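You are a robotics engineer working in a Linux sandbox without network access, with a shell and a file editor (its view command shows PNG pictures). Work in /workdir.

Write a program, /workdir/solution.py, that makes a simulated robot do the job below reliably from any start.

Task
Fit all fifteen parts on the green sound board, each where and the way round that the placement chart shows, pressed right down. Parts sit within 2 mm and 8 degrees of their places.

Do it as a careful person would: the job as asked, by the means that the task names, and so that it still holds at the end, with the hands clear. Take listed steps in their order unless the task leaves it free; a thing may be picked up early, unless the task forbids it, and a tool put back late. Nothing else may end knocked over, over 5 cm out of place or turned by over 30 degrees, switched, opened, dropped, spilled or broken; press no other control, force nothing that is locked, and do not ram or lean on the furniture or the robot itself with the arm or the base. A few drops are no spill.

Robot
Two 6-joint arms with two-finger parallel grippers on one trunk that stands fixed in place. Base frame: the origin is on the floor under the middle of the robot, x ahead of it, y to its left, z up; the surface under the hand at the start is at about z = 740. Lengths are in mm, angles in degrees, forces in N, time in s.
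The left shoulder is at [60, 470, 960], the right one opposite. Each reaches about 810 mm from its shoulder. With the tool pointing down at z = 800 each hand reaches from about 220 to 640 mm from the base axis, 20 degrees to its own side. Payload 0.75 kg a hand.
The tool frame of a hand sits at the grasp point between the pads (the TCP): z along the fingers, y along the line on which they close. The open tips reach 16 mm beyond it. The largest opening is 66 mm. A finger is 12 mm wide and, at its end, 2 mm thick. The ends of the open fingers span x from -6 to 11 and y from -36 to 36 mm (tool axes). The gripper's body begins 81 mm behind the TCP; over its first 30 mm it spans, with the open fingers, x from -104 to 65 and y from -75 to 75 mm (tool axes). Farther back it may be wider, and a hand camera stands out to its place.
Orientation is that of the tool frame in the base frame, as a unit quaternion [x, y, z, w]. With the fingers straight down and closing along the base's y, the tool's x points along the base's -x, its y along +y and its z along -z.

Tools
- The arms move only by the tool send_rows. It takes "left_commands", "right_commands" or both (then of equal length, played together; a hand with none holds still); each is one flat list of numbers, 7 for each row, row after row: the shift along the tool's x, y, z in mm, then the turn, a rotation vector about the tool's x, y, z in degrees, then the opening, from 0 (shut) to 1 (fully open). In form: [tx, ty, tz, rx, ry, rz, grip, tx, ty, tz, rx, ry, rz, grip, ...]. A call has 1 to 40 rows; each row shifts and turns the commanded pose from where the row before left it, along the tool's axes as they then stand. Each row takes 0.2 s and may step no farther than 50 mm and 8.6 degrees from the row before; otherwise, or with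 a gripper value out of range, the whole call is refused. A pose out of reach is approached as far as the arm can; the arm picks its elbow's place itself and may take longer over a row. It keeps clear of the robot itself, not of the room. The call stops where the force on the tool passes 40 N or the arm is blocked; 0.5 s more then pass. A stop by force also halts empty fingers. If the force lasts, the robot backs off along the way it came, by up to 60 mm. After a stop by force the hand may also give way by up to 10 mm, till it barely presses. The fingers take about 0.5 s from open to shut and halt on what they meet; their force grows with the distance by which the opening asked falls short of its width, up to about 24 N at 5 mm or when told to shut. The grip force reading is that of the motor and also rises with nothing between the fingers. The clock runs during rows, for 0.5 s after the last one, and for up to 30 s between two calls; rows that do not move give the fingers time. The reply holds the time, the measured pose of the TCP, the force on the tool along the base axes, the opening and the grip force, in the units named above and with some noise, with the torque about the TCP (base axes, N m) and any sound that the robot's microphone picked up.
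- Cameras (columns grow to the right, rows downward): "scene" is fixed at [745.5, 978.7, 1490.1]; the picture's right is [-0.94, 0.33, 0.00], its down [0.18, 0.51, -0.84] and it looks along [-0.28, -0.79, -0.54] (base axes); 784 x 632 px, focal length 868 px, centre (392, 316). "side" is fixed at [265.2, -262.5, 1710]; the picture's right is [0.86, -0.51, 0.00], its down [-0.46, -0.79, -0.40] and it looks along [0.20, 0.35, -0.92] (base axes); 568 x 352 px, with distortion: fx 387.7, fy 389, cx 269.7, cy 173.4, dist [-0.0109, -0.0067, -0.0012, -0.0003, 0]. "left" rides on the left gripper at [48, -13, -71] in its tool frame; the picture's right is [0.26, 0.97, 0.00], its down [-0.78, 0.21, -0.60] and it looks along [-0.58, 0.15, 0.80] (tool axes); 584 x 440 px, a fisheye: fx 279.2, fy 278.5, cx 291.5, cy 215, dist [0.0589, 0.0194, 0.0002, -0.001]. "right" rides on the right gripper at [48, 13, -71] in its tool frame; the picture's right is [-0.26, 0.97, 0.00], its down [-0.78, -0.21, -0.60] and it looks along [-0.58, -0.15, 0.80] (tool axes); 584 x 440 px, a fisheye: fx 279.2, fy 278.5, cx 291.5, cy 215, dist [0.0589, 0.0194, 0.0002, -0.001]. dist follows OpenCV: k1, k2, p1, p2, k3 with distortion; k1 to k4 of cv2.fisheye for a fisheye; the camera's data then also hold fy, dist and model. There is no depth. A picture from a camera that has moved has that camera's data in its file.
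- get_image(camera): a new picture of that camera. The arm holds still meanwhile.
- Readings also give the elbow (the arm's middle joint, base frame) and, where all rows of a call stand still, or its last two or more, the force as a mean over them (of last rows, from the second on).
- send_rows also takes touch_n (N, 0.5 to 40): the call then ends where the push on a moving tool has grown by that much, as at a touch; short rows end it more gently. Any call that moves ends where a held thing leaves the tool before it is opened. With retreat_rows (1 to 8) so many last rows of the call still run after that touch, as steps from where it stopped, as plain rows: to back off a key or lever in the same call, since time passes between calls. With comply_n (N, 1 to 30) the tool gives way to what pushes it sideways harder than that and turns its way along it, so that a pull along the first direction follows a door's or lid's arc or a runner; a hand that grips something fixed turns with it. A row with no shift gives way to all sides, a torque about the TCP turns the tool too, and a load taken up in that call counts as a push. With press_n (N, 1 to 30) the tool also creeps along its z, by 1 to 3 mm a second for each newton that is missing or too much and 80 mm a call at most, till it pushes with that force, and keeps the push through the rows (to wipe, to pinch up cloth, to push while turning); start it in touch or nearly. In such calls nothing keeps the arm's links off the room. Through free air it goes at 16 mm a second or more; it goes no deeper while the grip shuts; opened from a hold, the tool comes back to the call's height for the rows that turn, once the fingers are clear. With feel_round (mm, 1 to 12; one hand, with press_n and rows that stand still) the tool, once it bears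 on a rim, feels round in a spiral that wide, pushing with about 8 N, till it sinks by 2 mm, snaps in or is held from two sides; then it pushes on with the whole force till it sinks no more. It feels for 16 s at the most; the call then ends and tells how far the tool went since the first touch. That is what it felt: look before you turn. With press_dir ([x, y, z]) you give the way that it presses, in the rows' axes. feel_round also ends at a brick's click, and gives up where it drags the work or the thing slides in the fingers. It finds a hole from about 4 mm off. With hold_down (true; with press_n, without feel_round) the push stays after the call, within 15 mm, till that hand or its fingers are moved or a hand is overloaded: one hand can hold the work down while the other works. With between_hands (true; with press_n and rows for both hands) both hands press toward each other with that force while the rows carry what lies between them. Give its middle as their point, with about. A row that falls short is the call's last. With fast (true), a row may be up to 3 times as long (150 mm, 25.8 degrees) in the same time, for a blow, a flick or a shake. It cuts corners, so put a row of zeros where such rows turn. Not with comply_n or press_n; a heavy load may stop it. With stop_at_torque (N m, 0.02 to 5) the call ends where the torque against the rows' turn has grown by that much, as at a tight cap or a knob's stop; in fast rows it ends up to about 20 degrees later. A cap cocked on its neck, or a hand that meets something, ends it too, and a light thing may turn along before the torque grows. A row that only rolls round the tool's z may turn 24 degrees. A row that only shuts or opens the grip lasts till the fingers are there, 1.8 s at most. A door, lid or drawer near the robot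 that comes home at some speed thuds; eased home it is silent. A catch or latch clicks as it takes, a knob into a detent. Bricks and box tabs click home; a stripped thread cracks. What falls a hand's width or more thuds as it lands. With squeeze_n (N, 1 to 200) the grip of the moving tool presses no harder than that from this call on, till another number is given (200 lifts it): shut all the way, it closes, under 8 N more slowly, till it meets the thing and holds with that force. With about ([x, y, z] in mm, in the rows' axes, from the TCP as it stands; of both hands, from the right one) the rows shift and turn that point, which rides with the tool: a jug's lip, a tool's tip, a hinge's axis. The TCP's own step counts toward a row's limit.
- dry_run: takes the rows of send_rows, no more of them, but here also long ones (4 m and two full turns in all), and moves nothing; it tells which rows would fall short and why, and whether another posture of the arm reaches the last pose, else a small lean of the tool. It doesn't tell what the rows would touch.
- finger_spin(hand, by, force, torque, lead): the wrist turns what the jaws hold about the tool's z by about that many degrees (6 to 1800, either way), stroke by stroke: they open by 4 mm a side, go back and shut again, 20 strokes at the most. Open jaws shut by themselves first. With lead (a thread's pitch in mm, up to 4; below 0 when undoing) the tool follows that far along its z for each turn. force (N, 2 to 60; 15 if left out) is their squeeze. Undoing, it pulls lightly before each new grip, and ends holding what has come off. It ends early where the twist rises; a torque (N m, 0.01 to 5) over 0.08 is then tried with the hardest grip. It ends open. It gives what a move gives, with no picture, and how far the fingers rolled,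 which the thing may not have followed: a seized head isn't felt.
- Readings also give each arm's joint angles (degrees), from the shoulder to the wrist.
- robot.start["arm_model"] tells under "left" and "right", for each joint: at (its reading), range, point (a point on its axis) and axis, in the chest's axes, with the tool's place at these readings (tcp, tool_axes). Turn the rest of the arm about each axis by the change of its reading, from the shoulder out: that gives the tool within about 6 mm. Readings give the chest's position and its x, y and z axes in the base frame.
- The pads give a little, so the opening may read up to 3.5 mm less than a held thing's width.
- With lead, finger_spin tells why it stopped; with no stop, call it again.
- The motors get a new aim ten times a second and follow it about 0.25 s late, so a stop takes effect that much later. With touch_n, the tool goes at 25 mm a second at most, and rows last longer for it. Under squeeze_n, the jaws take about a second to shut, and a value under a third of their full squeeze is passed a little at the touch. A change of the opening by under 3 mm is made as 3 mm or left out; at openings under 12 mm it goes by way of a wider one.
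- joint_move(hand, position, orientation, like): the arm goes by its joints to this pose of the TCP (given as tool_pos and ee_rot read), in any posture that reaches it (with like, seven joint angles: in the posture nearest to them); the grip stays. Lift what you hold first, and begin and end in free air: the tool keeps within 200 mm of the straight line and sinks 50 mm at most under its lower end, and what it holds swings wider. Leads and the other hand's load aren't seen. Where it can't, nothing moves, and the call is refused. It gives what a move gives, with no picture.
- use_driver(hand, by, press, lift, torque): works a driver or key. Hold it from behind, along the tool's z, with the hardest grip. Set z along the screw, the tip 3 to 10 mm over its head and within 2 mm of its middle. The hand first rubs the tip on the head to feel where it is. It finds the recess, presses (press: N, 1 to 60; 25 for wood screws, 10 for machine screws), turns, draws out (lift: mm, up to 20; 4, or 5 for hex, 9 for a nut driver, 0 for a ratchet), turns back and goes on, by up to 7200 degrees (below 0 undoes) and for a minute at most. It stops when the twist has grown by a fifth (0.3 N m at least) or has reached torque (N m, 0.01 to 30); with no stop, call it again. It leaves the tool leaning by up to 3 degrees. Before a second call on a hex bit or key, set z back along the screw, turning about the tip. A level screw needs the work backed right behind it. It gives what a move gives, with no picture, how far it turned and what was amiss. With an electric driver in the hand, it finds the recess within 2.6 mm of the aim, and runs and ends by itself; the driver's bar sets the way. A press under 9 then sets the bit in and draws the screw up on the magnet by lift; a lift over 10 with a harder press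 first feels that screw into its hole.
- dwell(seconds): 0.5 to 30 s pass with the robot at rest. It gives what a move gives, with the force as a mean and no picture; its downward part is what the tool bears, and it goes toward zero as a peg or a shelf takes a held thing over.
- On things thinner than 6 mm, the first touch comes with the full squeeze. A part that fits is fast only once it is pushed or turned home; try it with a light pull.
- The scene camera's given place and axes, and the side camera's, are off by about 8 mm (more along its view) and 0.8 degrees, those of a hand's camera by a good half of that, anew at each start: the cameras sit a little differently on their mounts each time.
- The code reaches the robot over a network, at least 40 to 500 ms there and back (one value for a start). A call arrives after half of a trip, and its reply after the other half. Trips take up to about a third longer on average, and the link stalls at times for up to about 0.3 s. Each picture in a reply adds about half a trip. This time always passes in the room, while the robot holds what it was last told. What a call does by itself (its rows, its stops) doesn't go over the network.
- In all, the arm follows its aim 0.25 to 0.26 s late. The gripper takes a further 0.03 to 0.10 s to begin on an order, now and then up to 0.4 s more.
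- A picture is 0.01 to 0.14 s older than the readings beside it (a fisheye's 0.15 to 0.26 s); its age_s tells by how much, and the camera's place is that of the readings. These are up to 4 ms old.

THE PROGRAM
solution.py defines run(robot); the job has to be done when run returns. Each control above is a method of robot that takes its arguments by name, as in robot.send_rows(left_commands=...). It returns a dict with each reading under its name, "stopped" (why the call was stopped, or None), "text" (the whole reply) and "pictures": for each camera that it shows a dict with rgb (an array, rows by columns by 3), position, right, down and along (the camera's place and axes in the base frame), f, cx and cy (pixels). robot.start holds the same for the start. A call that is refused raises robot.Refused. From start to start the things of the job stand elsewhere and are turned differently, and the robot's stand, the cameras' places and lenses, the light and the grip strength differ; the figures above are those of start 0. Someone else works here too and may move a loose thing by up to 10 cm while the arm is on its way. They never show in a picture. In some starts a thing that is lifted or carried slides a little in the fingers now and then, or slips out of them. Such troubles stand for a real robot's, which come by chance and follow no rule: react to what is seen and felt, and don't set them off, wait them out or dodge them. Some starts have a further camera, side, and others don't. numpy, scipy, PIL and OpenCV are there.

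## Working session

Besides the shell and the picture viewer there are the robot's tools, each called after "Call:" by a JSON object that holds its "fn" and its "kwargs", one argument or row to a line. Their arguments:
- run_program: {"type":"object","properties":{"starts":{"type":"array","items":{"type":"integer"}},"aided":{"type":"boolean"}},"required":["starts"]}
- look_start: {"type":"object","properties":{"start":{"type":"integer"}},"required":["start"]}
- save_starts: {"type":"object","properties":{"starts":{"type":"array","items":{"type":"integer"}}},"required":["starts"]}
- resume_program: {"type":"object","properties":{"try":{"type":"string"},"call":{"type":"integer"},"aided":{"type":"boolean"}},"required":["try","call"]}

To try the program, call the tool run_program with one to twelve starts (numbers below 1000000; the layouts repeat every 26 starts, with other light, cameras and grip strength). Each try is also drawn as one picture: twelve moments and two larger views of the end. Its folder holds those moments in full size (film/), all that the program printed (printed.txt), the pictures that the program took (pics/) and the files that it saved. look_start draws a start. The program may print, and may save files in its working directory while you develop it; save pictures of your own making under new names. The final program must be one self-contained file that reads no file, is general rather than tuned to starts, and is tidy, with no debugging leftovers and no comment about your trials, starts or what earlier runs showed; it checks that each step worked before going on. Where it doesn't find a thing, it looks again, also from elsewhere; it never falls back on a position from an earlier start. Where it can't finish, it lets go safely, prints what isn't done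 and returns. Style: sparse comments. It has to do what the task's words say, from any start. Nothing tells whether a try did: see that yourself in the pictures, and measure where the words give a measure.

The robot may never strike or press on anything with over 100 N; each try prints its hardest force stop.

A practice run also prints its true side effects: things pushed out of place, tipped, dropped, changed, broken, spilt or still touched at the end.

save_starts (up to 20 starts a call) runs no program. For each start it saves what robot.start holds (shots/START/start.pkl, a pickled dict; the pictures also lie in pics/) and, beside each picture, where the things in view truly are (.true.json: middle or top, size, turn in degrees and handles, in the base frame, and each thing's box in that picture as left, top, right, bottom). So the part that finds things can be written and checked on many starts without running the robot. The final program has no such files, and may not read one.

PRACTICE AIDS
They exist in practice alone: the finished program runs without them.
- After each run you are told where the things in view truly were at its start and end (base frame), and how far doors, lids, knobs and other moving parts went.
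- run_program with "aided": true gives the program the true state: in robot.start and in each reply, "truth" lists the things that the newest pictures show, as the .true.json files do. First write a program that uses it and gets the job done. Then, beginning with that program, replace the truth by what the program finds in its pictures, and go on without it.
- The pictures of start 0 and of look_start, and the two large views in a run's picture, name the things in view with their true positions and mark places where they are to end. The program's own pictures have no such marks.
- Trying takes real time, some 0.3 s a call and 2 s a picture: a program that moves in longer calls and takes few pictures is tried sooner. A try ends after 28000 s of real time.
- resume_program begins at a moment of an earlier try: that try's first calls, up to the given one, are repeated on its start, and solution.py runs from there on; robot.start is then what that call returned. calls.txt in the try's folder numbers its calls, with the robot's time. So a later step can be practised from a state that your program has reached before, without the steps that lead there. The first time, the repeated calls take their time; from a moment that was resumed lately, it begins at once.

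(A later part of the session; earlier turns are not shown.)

```bash
cd /workdir && wc -l src/*.py && cat src/j_look.py
```

```text
   228 src/a_geom.py
   146 src/b_board.py
    56 src/c_calib.py
    17 src/d_colours.py
   117 src/e_shapes.py
   184 src/f_sight.py
   280 src/g_bench.py
   187 src/h_arm.py
   233 src/i_plan.py
   225 src/j_look.py
   369 src/k_job.py
  2042 total


# ---------------------------------------------------------------- looking and moving among the things

STANCES = np.array([leaning(a, lean, up) for a in range(0, 360, 15) for lean in range(0, 71, 10) for up in (0, 1)])
SURE = 600


def body_points(arm, q):
    """Points on the gripper, the forearm and what is held."""
    T, joints, _ = chain(arm.hand, q + arm.cal.zeros)
    points = (Space.POINTS + arm.opening * Space.SPREAD)[::3]
    points = np.vstack([points, arm.held.hull[::4]]) if arm.held else points
    forearm = np.linspace(joints[2], joints[3], 8)[:, None] + 30 * SLABS
    return apply(arm.cal.base, np.vstack([apply(T, points), *forearm]))


def within_reach(place):
    return place[0] > 250 and min(norm((place - shoulder(hand))[:2]) for hand in SIDE) < 765


def steepness(sights):
    return -np.arccos(-sights[:, 2]) * 1.5


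def novelty(sights, views, target):
    """How much each line of sight adds to those of the views."""
    earlier = np.array([(target - v.T[:3, 3]) / norm(target - v.T[:3, 3]) for v in views])
    apart = np.arccos(np.clip(sights @ earlier.T, -1, 1)).min(1)
    return 2 * np.minimum(apart, .95) - 4 * np.maximum(sights[:, 2] + .6, 0)


class Bench:
    """The arms, and what is known of the things on the table."""

    def __init__(self, robot):
        self.arms = [Arm(robot, hand) for hand in SIDE]
        self.fixtures, self.loose, self.unknown, self.seated = [], [], [], {}
        self.clutter, self.surveys = relief([]) + 60, 0
        self.board = self.atlas = None
        self.fixed_views = [View(d) for name, d in robot.start["pictures"].items() if name not in SIDE]

    def things(self, without=None):
        return [t for t in self.fixtures + self.loose + list(self.seated.values()) if t is not without]

    def space(self, without=None, besides=()):
        return Space(np.maximum(self.clutter, relief(self.things(without) + self.unknown + list(besides))))

    def other(self, arm):
        return self.arms[arm is self.arms[0]]

    def missing(self):
        wanted = collections.Counter(kind for name, (kind, _, _) in SLOTS.items() if name not in self.seated)
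        return wanted - collections.Counter(part.kind for part in self.loose)

    def travel(self, arm, q, alone=True):
        """Go to these joint angles, with the shoulder raised on the way as far as the things and the other arm ask."""
        other = self.other(arm)
        if alone and not other.parked:
            self.travel(other, other.REST, False)
        if leeway(q) < -2:
            raise Setback(f"out of the {arm.hand} arm's reach")
        space, others, ways = self.space(), cKDTree(body_points(other, other.q)), []
        for lift in (0, 4, 8, 14, 22, 32, 45):
            path = [np.clip(end - lift * np.eye(6)[1], LOW, HIGH) for end in (arm.q, q) if lift] + [q]
            samples = np.vstack([np.linspace(a, b, int(abs(b - a).max() / 4) + 2) for a, b in zip([arm.q] + path, path)])
            points = np.array([body_points(arm, k) for k in samples])
            room = np.minimum(space.over(points, 8), others.query(points, distance_upper_bound=99)[0] - 15).min(1)
            gone, left = (norm(points - points[i], axis=-1).max(1) for i in (0, -1))
            lack = (np.minimum(np.minimum(room[0] + .2 * gone, room[-1] + .2 * left) - 4, 40) - room).max()
            ways.append((lack, path, room.min() > min(room[0], room[-1], 10) - 6))
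            if lack <= 0:
                break
        _, path, safe = min(ways, key=lambda way: way[0])
        if not safe:
            raise Setback(f"no clear way for the {arm.hand} arm")
        arm.follow(path, 36 if arm.held else 48, 4)

    def vantages(self, arm, target, distances):
        """Joint angles from which the hand's camera sees the target, with the lines of sight and the distances."""
        mount = arm.cal.mount
        sights = np.tile(STANCES @ mount[:3, :3] @ [0, -.25, .968], (len(distances), 1))
        distances = np.repeat(distances, len(STANCES))
        poses = np.tile([frame(target - R @ mount[:3, 3], R) for R in STANCES], (len(distances) // len(STANCES), 1, 1))
        poses[:, :3, 3] -= sights * distances[:, None]
        q = arm.cal.joints(poses)
        good = (arm.cal.leeway(q) > 5) & (q[:, 2] > 35) & (q[:, 4] + arm.cal.zeros[4] > 15) & (sights[:, 2] < -.4)
        good[good] = self.space().room(poses[good], WIDEST, 14) > 16
        return q[good], sights[good], distances[good]

    def look_from(self, arm, q):
        arm.opening = WIDEST
        self.travel(arm, q)
        return arm.look()

    def look_at(self, target, distance, merit):
        """A picture of the target from about that distance, along a line of sight of high merit."""
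        options = []
        for arm in self.arms:
            q, sights, far = self.vantages(arm, target, distance * np.array([1, 1.2, 1.5, 2]))
            if len(q):
                ways, back = np.unique(sights.round(1), axis=0, return_inverse=True)
                value = merit(ways / norm(ways, axis=1, keepdims=True))[back.ravel()] - 1.5 * np.log(far)
                value -= abs(q - arm.q).max(1) / 350 + .4 * arm.parked
                options.append((value.max(), arm, q[value.argmax()]))
        if not options:
            raise Setback("a place could not be looked at")
        return self.look_from(*max(options, key=lambda option: option[0])[1:])

    def calibrate(self, arm, board, first):
        """Fit the arm's errors to sightings of the board from varied postures; the board's frame and the sightings."""
        q, sights, far = self.vantages(arm, board[:3, 3], np.arange(140, 340, 20))
        q = q[np.argsort(far / -sights[:, 2])]
        chosen, views = [], []
        for group in (q[abs(q[:, 5]) < 90], q[abs(q[:, 5]) >= 90]):
            near = group[:max(len(group) // 3, 12)]
            picks = list(near[:1])
            while 0 < len(picks) < 4:
                picks.append(near[np.min([norm((near - p) * [2, 1, 1, 1, 2, 1], axis=1) for p in picks], 0).argmax()])
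            chosen += sorted(picks, key=lambda p: p[5])
        for number, q in enumerate(chosen + list(q[1:25:4])):
            if number >= len(chosen) and len(arm.cal.sightings) >= 7:
                break
            view = self.look_from(arm, q)
            found = find_holes(view.at(inverse(board) @ view.T))
            if found:
                if first and not views:
                    board = frame(np.r_[(view.T @ inverse(found[0].T))[:2, 3], BOARD_TOP], board[:3, :3])
                views.append(found[0])
                arm.cal.sightings.append((arm.q, found[0].T))
                arm.cal.fit(board)
        return board, views

    def anchored(self, board):
        """The board's frame, and the arms fitted to it, with the shoulders put back where they belong."""
        left, right = (apply(arm.cal.base, shoulder(arm.hand)) for arm in self.arms)
        chest = frame((left + right) / 2 * [1, 1, 0], rz(heading(left - right) - 90))
        board = frame(shoulder("left") * X) @ inverse(chest) @ board
        for arm in self.arms:
            arm.cal.fit(board)
        return board

    def find_board(self):
        for arm in self.arms:
            self.travel(arm, arm.REST, False)
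        views = self.fixed_views
        for _ in range(3):
            board = max(map(spot_board, views), key=lambda guess: guess[0])[1]
            if board is not None:
                self.clutter = relief([]) + 60 + 200 * (grid(*AREA, 1)[..., 0] > board[0, 3] + 125).astype(np.float32)
                seen = []
                for arm in sorted(self.arms, key=lambda arm: norm(shoulder(arm.hand) - board[:3, 3])):
                    arm.cal = Calibration(arm.hand)
                    board, sightings = self.calibrate(arm, board, not seen)
                    seen += sightings
                if min(len(arm.cal.sightings) for arm in self.arms) >= 4:
                    self.board, self.atlas = self.anchored(board), Atlas(seen)
                    self.fixtures = [Thing("holder", HOLDER, self.board)]
                    return
            views = [self.look_at(np.array([500, y, TABLE]), 350, steepness) for y in (-250, 0, 250)]
        raise Setback("the sound board was not found")

    def inspect(self, place, kinds):
        """Look at the place from close by and several sides; the part that lies there, or None."""
        levels, beside_edge = footing(place, relief(self.fixtures))
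        target, things = np.r_[place[:2], np.mean(levels) + 8], self.things()
        views = [self.look_at(target, 125, steepness)]
        for _ in range(2):
            views.append(self.look_at(target, 125, lambda sights: novelty(sights, views, target)))
        fits = rough_fits(place, levels, beside_edge, views, things, kinds)
        if abs(fits[0][1].centre - place)[:2].max() > 10:
            fits = rough_fits(fits[0][1].centre, levels, beside_edge, views, things, kinds)
        if fits[0][0] <= 0:
            return None
        candidates = [thing for score, thing in fits[:5] if score > .7 * fits[0][0]]
        while True:
            part, _, lead, rival = recognise(candidates, beside_edge, views, things)
            if lead > SURE or len(views) == 5 or part.kind == rival.kind and part.kind in ROUND & EITHER_WAY:
                break
            candidates = [part, rival]
            views.append(self.look_at(part.centre, 125, lambda sights: 2 * telling(part, rival, sights)
                                      + .5 * novelty(sights, views, target)))
        patches = [facing(view, part, things, 5) for view in views]
        part = slide(levelled(part, levels), patches)
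        matches = [match(patch, part) for patch in patches]
        if max(matches) > 2.3 or np.mean(matches) > 1.15:
            part.lead = lead
            self.loose.append(part)
            return part
        return None

    def survey(self):
        """Look over the table, keep the parts that still lie where they did, and search for the others."""
        rng = np.random.default_rng(self.surveys)
        way = np.r_[rng.normal(size=2) * .4 * (self.surveys > 0), -1]
        targets = [(-170, -320), (110, -320), (110, -110), (-170, -110), (-170, 110), (110, 110), (110, 320), (-170, 320)]
        views = [self.look_at(np.r_[self.board[:2, 3] + target + rng.normal(size=2) * 25 * (self.surveys > 0), TABLE],
                              280, lambda sights: 3 * sights @ way / norm(way)) for target in targets]
        self.surveys += 1
        self.fixtures[1:] = find_pads(views)
        gone = [part for part in self.loose if sum(match(facing(view, part, self.things(part)), part)
                                                   for view in nearest(views, part.centre, 15)[:2]) < 1]
        self.loose = [part for part in self.loose if part not in gone]
        self.clutter, spots = odd_places(views, self.things())
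        spots = [(mass, place) for mass, place in spots if within_reach(place)]
        self.unknown = [Thing("unknown", LUMP, frame(place)) for mass, place in spots if mass > .45]
        hints = [(1, part.centre) for part in gone] + red_spot(views, self.things()) * self.missing()["voice module"]
        empty = []
        for mass, place in hints + spots:
            if not self.missing() or len(empty) == 6:
                break
            if (any(norm((place - t.centre)[:2]) < 16 for t in self.loose + list(self.seated.values()))
                    or any(norm(place - other) < 28 for other in empty)):
                continue
            near = nearest(views, place, 20)[:3]
            if not near or mass < .5 and rough_fits(place, *footing(place, relief(self.fixtures)), near, self.things(),
                                                    self.missing())[0][0] < 50:
                continue
            try:
                if not self.inspect(place, {SLOTS[name][0] for name in SLOTS if name not in self.seated}):
                    empty.append(place)
            except Setback as setback:
                print(setback)
        known = self.loose + list(self.seated.values())
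        self.unknown = [t for t in self.unknown if all(norm((t.centre - p.centre)[:2]) > 22 for p in known)]
```

```bash
cd /workdir && cat src/k_job.py
```

```text
# ---------------------------------------------------------------- the job

# Tall parts and the far row first, so that the hands reach over low ones.
ORDER = ["C1", "T1", "U1", "C2", "U2", "L1", "K1", "C3", "BZ1", "C4", "J2", "J1", "J3", "C5", "VR1"]
AIMS = 1.3 * np.array([0 * X, X, -X, 0 * X, Y, -Y, 0 * X, X + Y, -X - Y, 0 * X, X - Y, Y - X])
FINE_TWISTS, WIDE_TWISTS = (1.2, -1.2, 2.4, -2.4), (2, 4, -2, -4, -6, -8, -10, 6, 8, 10)


class Job(Bench):
    def __init__(self, robot):
        super().__init__(robot)
        self.order, self.moves, self.fresh = list(ORDER), collections.Counter(), None
        self.failed, self.pulls, self.urgency, self.staged = collections.defaultdict(list), [], {}, None

    def seat_of(self, name):
        kind, x, y = SLOTS[name]
        return Thing(kind, PARTS[kind], self.board @ frame([x, y, 0]))

    def plan(self, name, part, besides=()):
        seat, others = self.seat_of(name), [other for other in self.loose if other is not part]
        stuck = sum(norm(place - part.centre) < 15 for place in self.pulls) > 2
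        if stuck or Space(relief(others)).over(seat.hull, 1).min() < -PIN - 1:
            return None
        return Route(self.arms, self.space(part, besides), part, seat.T, self.failed[name]).first_step()

    def regret(self, part):
        """How much harder the part is to fit once all the others are there."""
        name = next(name for name in ORDER[::-1] if SLOTS[name][0] == part.kind)
        now, later = (self.plan(name, part, [self.seat_of(other) for other in others if other != name])
                      for others in ([], SLOTS))
        return 7 if not now else min(later.cost - now.cost, 6) if later else 6

    def rank(self):
        """Put first the parts that the others would shut in, and what shuts parts in now."""
        regrets = {part: self.regret(part) for part in self.loose}
        shut_in = [part.centre for part, regret in regrets.items() if regret == 7]
        self.urgency = {part: 9 if any(norm(place - part.centre) < 70 for place in shut_in) else max(int(regret / .8), 0)
                        for part, regret in regrets.items()}
        self.order.sort(key=lambda name: -max([0] + [u for part, u in self.urgency.items() if part.kind == SLOTS[name][0]]))

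    def choose(self):
        for name in self.order:
            if name not in self.seated and self.moves[name] < 14:
                steps = [(self.plan(name, part), part) for part in self.loose if part.kind == SLOTS[name][0]]
                steps = [(step, part) for step, part in steps if step]
                if steps:
                    return name, *min(steps, key=lambda s: s[0].cost - 2 * self.urgency.get(s[1], 0))
        return None

    def shot(self, arm, viewer):
        """A picture by the viewer's camera, and the things round it, in the frame of the arm's tool."""
        view, back = viewer.look(), inverse(arm.pose)
        view = view.at(back @ view.T)
        view.slack, view.drift = (.02, view.drift) if viewer is arm else (.3, 1.5 * back[:3, :3])
        return view, [Thing("hand", gripper(arm.width + 1), np.eye(4))] + [t.at(back @ t.T) for t in self.things()]

    def confirm(self, part, step):
        """Look at the part from over its grasp; whether it lies as thought."""
        arm, fresh, self.fresh = step.arm, self.fresh, None
        view = self.look_from(arm, arm.cal.joints(shifted(part.T @ step.grasp, HOVER * Z)))
        view.slack = .1
        found, quality = relocated(part, view, self.things(part))
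        near = norm(found.centre - part.centre) < (2.5 if part.kind in ROUND else 5)
        if near and quality > 1.2 and (part.lead > SURE or part.kind in ROUND) or part is fresh:
            part.T = found.T if near else part.T
            return True
        self.loose.remove(part)
        self.unknown.append(Thing("unknown", LUMP, frame(part.centre)))
        self.fresh = self.inspect(found.centre if quality > 1.2 else part.centre, [part.kind])
        self.unknown.pop()
        if not self.fresh:
            raise Setback(f"the {part.kind} is no longer where it was")
        if self.fresh.lead < part.lead and norm((self.fresh.centre - part.centre)[:2]) < 3 and not same_pose(self.fresh, part):
            self.fresh.T, self.fresh.lead = part.T, part.lead
        return False

    def pick(self, part, step):
        """Take the part and lift it."""
        arm, goal = step.arm, part.T @ step.grasp
        arm.opening = step.opening
        arm.straight(shifted(goal, 12 * Z))
        if arm.lower(TIP, apply(goal, TIP)) > 2.5:
            raise Setback(f"the fingers did not get down round the {part.kind}")
        arm.grip(0)
        origin = arm.origin = arm.pose
        held, width = squeezed(part.at(inverse(origin) @ part.T), arm.width)
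        if not -5 < arm.width - width < 6 or arm.width < 3:
            arm.grip(step.opening)
            raise Setback(f"the fingers missed the {part.kind}")
        arm.held = held
        if part.T[2, 2] > .9 and part.T[2, 3] > TABLE + 10 and not self.unplug(arm, part, origin):
            arm.straight(origin)
            self.let_go(arm, step.opening)
            raise Setback(f"the {part.kind} is stuck")
        self.loose.remove(part)
        arm.straight(shifted(origin, HOVER * Z))

    def unplug(self, arm, part, origin):
        """Pull gently at a part that stands in a pad or in the board; whether it came out."""
        self.pulls.append(part.centre)
        arm.straight(shifted(origin, 22 * Z))
        view, lift = arm.look(), arm.pose @ inverse(origin)
        under = min(self.fixtures, key=lambda thing: norm(thing.centre - part.centre))
        patch = Patch(view, under.centre + grid(-140, 140, -140, 140, 2), [])
        stays, follows = rate([patch], [under, under.at(lift @ under.T)])
        return (arm.pose - origin)[2, 3] > 9 and (under.kind != "pad" or follows < stays + .04 * abs(stays))

    def let_go(self, arm, opening):
        arm.held = None
        arm.grip(opening)
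        arm.straight(shifted(arm.pose, HOVER * Z))

    def stage(self, eye, point):
        """A shift of both that leaves bare mat behind the point as seen from the eye; not the same twice running."""
        behind = eye + (point - eye) * (TABLE - eye[2]) / (point - eye)[2] + grid(-36, 36, -52, 52, 4)
        taken, last = self.space().heights > TABLE + 1, self.staged
        self.staged = min(grid(-20, 60, -80, 80, 20).reshape(-1, 3), key=lambda shift: taken[cells(behind + shift)].mean()
                          + norm(shift) / 4000 + .03 * (shift == last).all())
        return self.staged

    def show(self, arm):
        """Measure how the part sits in the fingers with the other hand's camera."""
        other, s = self.other(arm), SIDE[arm.hand]
        pose = frame([350, -40 * s, 900], leaning(90 * s, 70, True))
        facing_it = frame([337, 31 * s, 914], leaning(-80 * s, 60, True))
        shift = self.stage(apply(facing_it, other.cal.mount[:3, 3]), apply(pose, TIP))
        q = arm.cal.joints(shifted(pose, shift))
        rolls = np.array([-100, 0, 100]) + np.clip(arm.q[5], -60, 60)
        rolls = rolls[np.argsort(abs(rolls - arm.q[5]))[:2]]
        self.travel(arm, np.r_[q[:5], rolls[1]])
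        shots = [self.shot(arm, arm)]
        if arm.width < 3:
            raise Setback(f"the {arm.held.kind} slipped out")
        other.opening = WIDEST
        self.travel(other, other.cal.joints(shifted(facing_it, shift)), False)
        shots.append(self.shot(arm, other))
        arm.follow([np.r_[q[:5], rolls[0]]], rest=4)
        shots.append(self.shot(arm, other))
        self.travel(other, other.REST, False)
        arm.held = fit_held(squeezed(arm.held, arm.width)[0], shots)

    def set_down(self, arm, goal, opening):
        """Rest the held part at this pose."""
        held, tool = arm.held, goal @ inverse(arm.held.T)
        tool[2, 3] += max(-self.space().room(tool[None], opening, 1)[0] - .8, 0)
        self.travel(arm, arm.cal.joints(shifted(tool, HOVER * Z)))
        arm.straight(shifted(tool, 12 * Z))
        if arm.lower(held.centre, apply(tool, held.centre)) > 7:
            raise Setback(f"something is in the way of the {held.kind}")
        self.loose.append(held.at(shifted(goal, (apply(arm.pose, held.centre) - held.at(goal).centre) * [1, 1, 0])))
        self.let_go(arm, opening)

    def lay_aside(self, arm, name):
        """Rest the held part on the mat, if possible so that it can be taken better."""
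        self.rise(arm)
        held = arm.held
        part = held.at(frame(R=lying(held.kind, round(heading(held.T[1, :3])) + 90)))
        route = Route(self.arms, self.space(), part, self.seat_of(name).T)
        step = route.spots and route.from_hand(arm, (arm.origin @ held.T)[:3, :3])
        if not step or np.isinf(step.cost):
            raise Setback(f"there is no place to rest the {held.kind}")
        self.set_down(arm, step.goal, step.release)

    def approach(self, arm, seat):
        """Bring the pins close over their holes; the way round that is used and the opening to let go."""
        seats = np.array([seat.T] + [seat.T @ frame(R=rz(180))] * (seat.kind in EITHER_WAY))
        tools, widths = seats @ inverse(arm.held.T), np.full(len(seats), np.ptp(arm.held.hull[:, 1]))
        costs, openings = self.space().costs([arm], frame(2 * Z) @ tools, widths, True, 1.2)
        k = costs[0].argmin()
        if np.isinf(costs[0, k]):
            raise Setback(f"the {seat.kind} cannot be fitted as it is held")
        self.travel(arm, arm.cal.joints(shifted(tools[k], HOVER * Z)))
        arm.straight(shifted(tools[k], (PIN + 9) * Z), rest=4)
        return seat.at(seats[k]), openings[k]

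    def insert(self, arm, name):
        """Push the held part into its holes till it snaps in."""
        depth = 0
        for number, aim in enumerate(AIMS):
            if number % 3 == 0 or depth > 2.5:
                self.show(arm)
            seat, opening = self.approach(arm, self.seat_of(name))
            view = arm.look()
            truly = self.board @ self.atlas.correct(view.at(inverse(self.board) @ view.T)).T
            place = apply(view.T @ inverse(truly), seat.T[:3, 3]) - .7 * arm.pose[:3, 2] * [1, 1, 0]
            depth = self.try_holes(arm, place + aim)
            if arm.snapped or 4.5 < depth < PIN + 1 or depth > 2.5 and arm.caught():
                self.let_go(arm, opening)
                if arm.snapped or self.press_home(seat):
                    self.seated[name] = seat
                return
            arm.straight(shifted(arm.pose, 36 * Z))
        self.moves[name] += 5
        raise Setback(f"the pins of {name} did not find their holes")

    def try_holes(self, arm, place):
        """Set the pins on the place and push, twisting to and fro where they stick; how deep they got."""
        pins, arm.snapped = apply(arm.held.T, -PIN * Z), False
        if arm.lower(pins, place + Z) > 3:
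            return 0
        push = Push(arm, pins, place)
        push.sink(1.5)
        entered = min(push.depth + .5, .3)
        push.sink(8.5)
        for number, twist in enumerate(WIDE_TWISTS if arm.held.kind in ROUND else FINE_TWISTS):
            if push.depth > 3 or number == 4 and push.depth < entered:
                break
            push.force = 8.5
            if push.bear(twist):
                push.sink(10.5)
        middle = push.twist if push.depth > 3 else 0
        for twist in (0, *FINE_TWISTS):
            if entered < push.depth < PIN + 2:
                push.bear(middle + twist)
                push.sink(14)
        push.ease()
        return push.depth

    def press_home(self, seat):
        """Press with the shut fingers on a part that stands in its holes but has not snapped; whether it did now."""
        found = self.inspect(seat.centre, [seat.kind])
        if found and (found.T[2, 2] < .94 or norm((found.T - seat.T)[:2, 3]) > 4):
            return False
        part = found or seat.moved([0, 0, 3, 0, 0, 0])
        self.loose += [part] * (not found)
        crown = seat.hull[seat.hull[:, 2] > seat.hull[:, 2].max() - 1]
        top = (crown.min(0) + crown.max(0)) / 2
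        edges = TIP - 5.5 * np.sign(STANCES[:, 2, :1].round(3)) * X
        poses = np.array([frame(top + 2 * Z - R @ edge, R) for R, edge in zip(STANCES, edges)])
        costs = self.space(part).costs(self.arms, poses, np.zeros(len(poses)), True)[0] + 2 * poses[:, 2, 2]
        a, k = np.unravel_index(costs.argmin(), costs.shape)
        if np.isinf(costs[a, k]):
            raise Setback(f"the {seat.kind} cannot be pressed")
        arm = self.arms[a]
        arm.opening, arm.snapped = 0, False
        self.travel(arm, arm.cal.joints(shifted(poses[k], HOVER * Z)))
        arm.straight(shifted(poses[k], 16 * Z), rest=4)
        arm.lower(edges[k], top + 6 * Z)
        push = Push(arm, edges[k], top)
        push.sink(24, 3)
        push.ease()
        arm.straight(shifted(arm.pose, HOVER * Z))
        if not arm.snapped:
            raise Setback(f"the {seat.kind} did not snap in")
        self.loose.remove(part)
        return True

    def stands(self, name, views):
        """Whether the views show the part down on its place and the right way round."""
        seat = self.seated[name]
        patches = [facing(view, seat, self.things(seat)) for view in views]
        if np.subtract(*rate(patches, [seat.turned(rz(180)), seat])) > SURE:
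            return False
        views, holes = nearest(views, seat.centre, 12)[:3], apply(inverse(self.board) @ seat.T, pin_places(seat.kind))
        bare = [match_marks(view.at(inverse(self.board) @ view.T), holes, [hole_pattern(.15)] * 2, .15, .8, .7)[0]
                for view in views]
        patches = [facing(view, seat, self.things(seat), 8) for view in views]
        part = climb(lambda x: seat.moved([0, 0, abs(x[0]), 0, 0, 0]), patches, [3], 3)
        rise = align(patches, lambda x: part.moved([0, 0, x[0], 0, 0, 0]), [2], [.4])[0]
        return sum(map(len, bare)) < 3 and part.T[2, 3] + rise - BOARD_TOP < 2.7

    def check_board(self):
        """Look the board over and strike off the parts that are gone or stand proud; whether all was well."""
        views, middle = [], self.board[:3, 3]
        for _ in range(4):
            view = self.look_at(middle, 170, lambda sights: novelty(sights, views, middle) if views
                                else -5 * abs(sights[:, 2] + .7))
            views.append(view.at(self.board @ self.atlas.correct(view.at(inverse(self.board) @ view.T)).T))
            views[-1].slack = .2
        amiss = [name for name in self.seated if not self.stands(name, views)]
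        for name in amiss:
            seat = self.seated.pop(name)
            part = self.inspect(seat.centre, [seat.kind])
            if part and same_pose(part, seat) and norm(gap(part.T, seat.T)[:3] * [1, 1, 3]) < 4:
                self.seated[name] = seat
                self.loose.remove(part)
        return all(name in self.seated for name in amiss)

    def carry_out(self, name, step, part):
        arm = step.arm
        self.moves[name] += 1
        if not self.confirm(part, step):
            return
        self.failed[name].append(part.T @ step.grasp)
        self.pick(part, step)
        try:
            if step.last:
                self.insert(arm, name)
            else:
                self.set_down(arm, step.goal, step.release)
            self.failed[name].clear()
        except Setback as setback:
            if not arm.held or arm.width < 3:
                raise
            print(f"{setback}: laying it aside")
            self.lay_aside(arm, name)

    def rise(self, arm):
        lack = 35 - self.space().over(body_points(arm, arm.q), 3).min()
        if lack > 0:
            arm.straight(shifted(arm.pose, min(lack, HOVER) * Z))

    def put_back(self, arm):
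        """Rest the held part where it came from or, failing that, on any free spot."""
        spots = self.space().open_spots([370, 0, TABLE])
        for tool in [arm.origin] + [frame(spot, leaning(heading(spot - shoulder(arm.hand)), 20, True)) for spot in spots]:
            part = arm.held.at(tool @ arm.held.T)
            try:
                self.rise(arm)
                return self.set_down(arm, shifted(part.T, -self.space().over(part.hull, 1).min() * Z), arm.width + 7)
            except Setback as setback:
                print(setback)
                if not arm.held:
                    return

    def recover(self):
        """Empty the hands and take them off the things."""
        for arm in self.arms:
            if arm.held and arm.width >= 3:
                self.put_back(arm)
            arm.held = None
            try:
                self.rise(arm)
            except Setback as setback:
                print(setback)

    def work(self):
        self.find_board()
        while self.missing() and self.surveys < 2:
            self.survey()
        self.rank()
        stale, idle, checks = False, 0, 0
        for _ in range(150):
            try:
                if stale:
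                    self.survey()
                choice, stale = self.choose(), False
                if choice:
                    self.carry_out(*choice)
                    idle = 0
                elif len(self.seated) < len(SLOTS) and idle < 2:
                    stale, idle = True, idle + 1
                elif checks == 3 or self.check_board():
                    return
                else:
                    idle, checks = 0, checks + 1
            except Setback as setback:
                print(setback)
                self.recover()
                stale = True


def run(robot):
    job = Job(robot)
    try:
        job.work()
    except (Setback, robot.Refused) as trouble:
        print(trouble)
    job.recover()
    for arm in job.arms:
        try:
            arm.opening = WIDEST
            job.travel(arm, arm.REST, False)
        except Setback as setback:
            print(setback)
    left = [f"{name} ({kind})" for name, (kind, _, _) in SLOTS.items() if name not in job.seated]
    print("Not fitted: " + ", ".join(left) if left else "All fifteen parts are fitted.")
```

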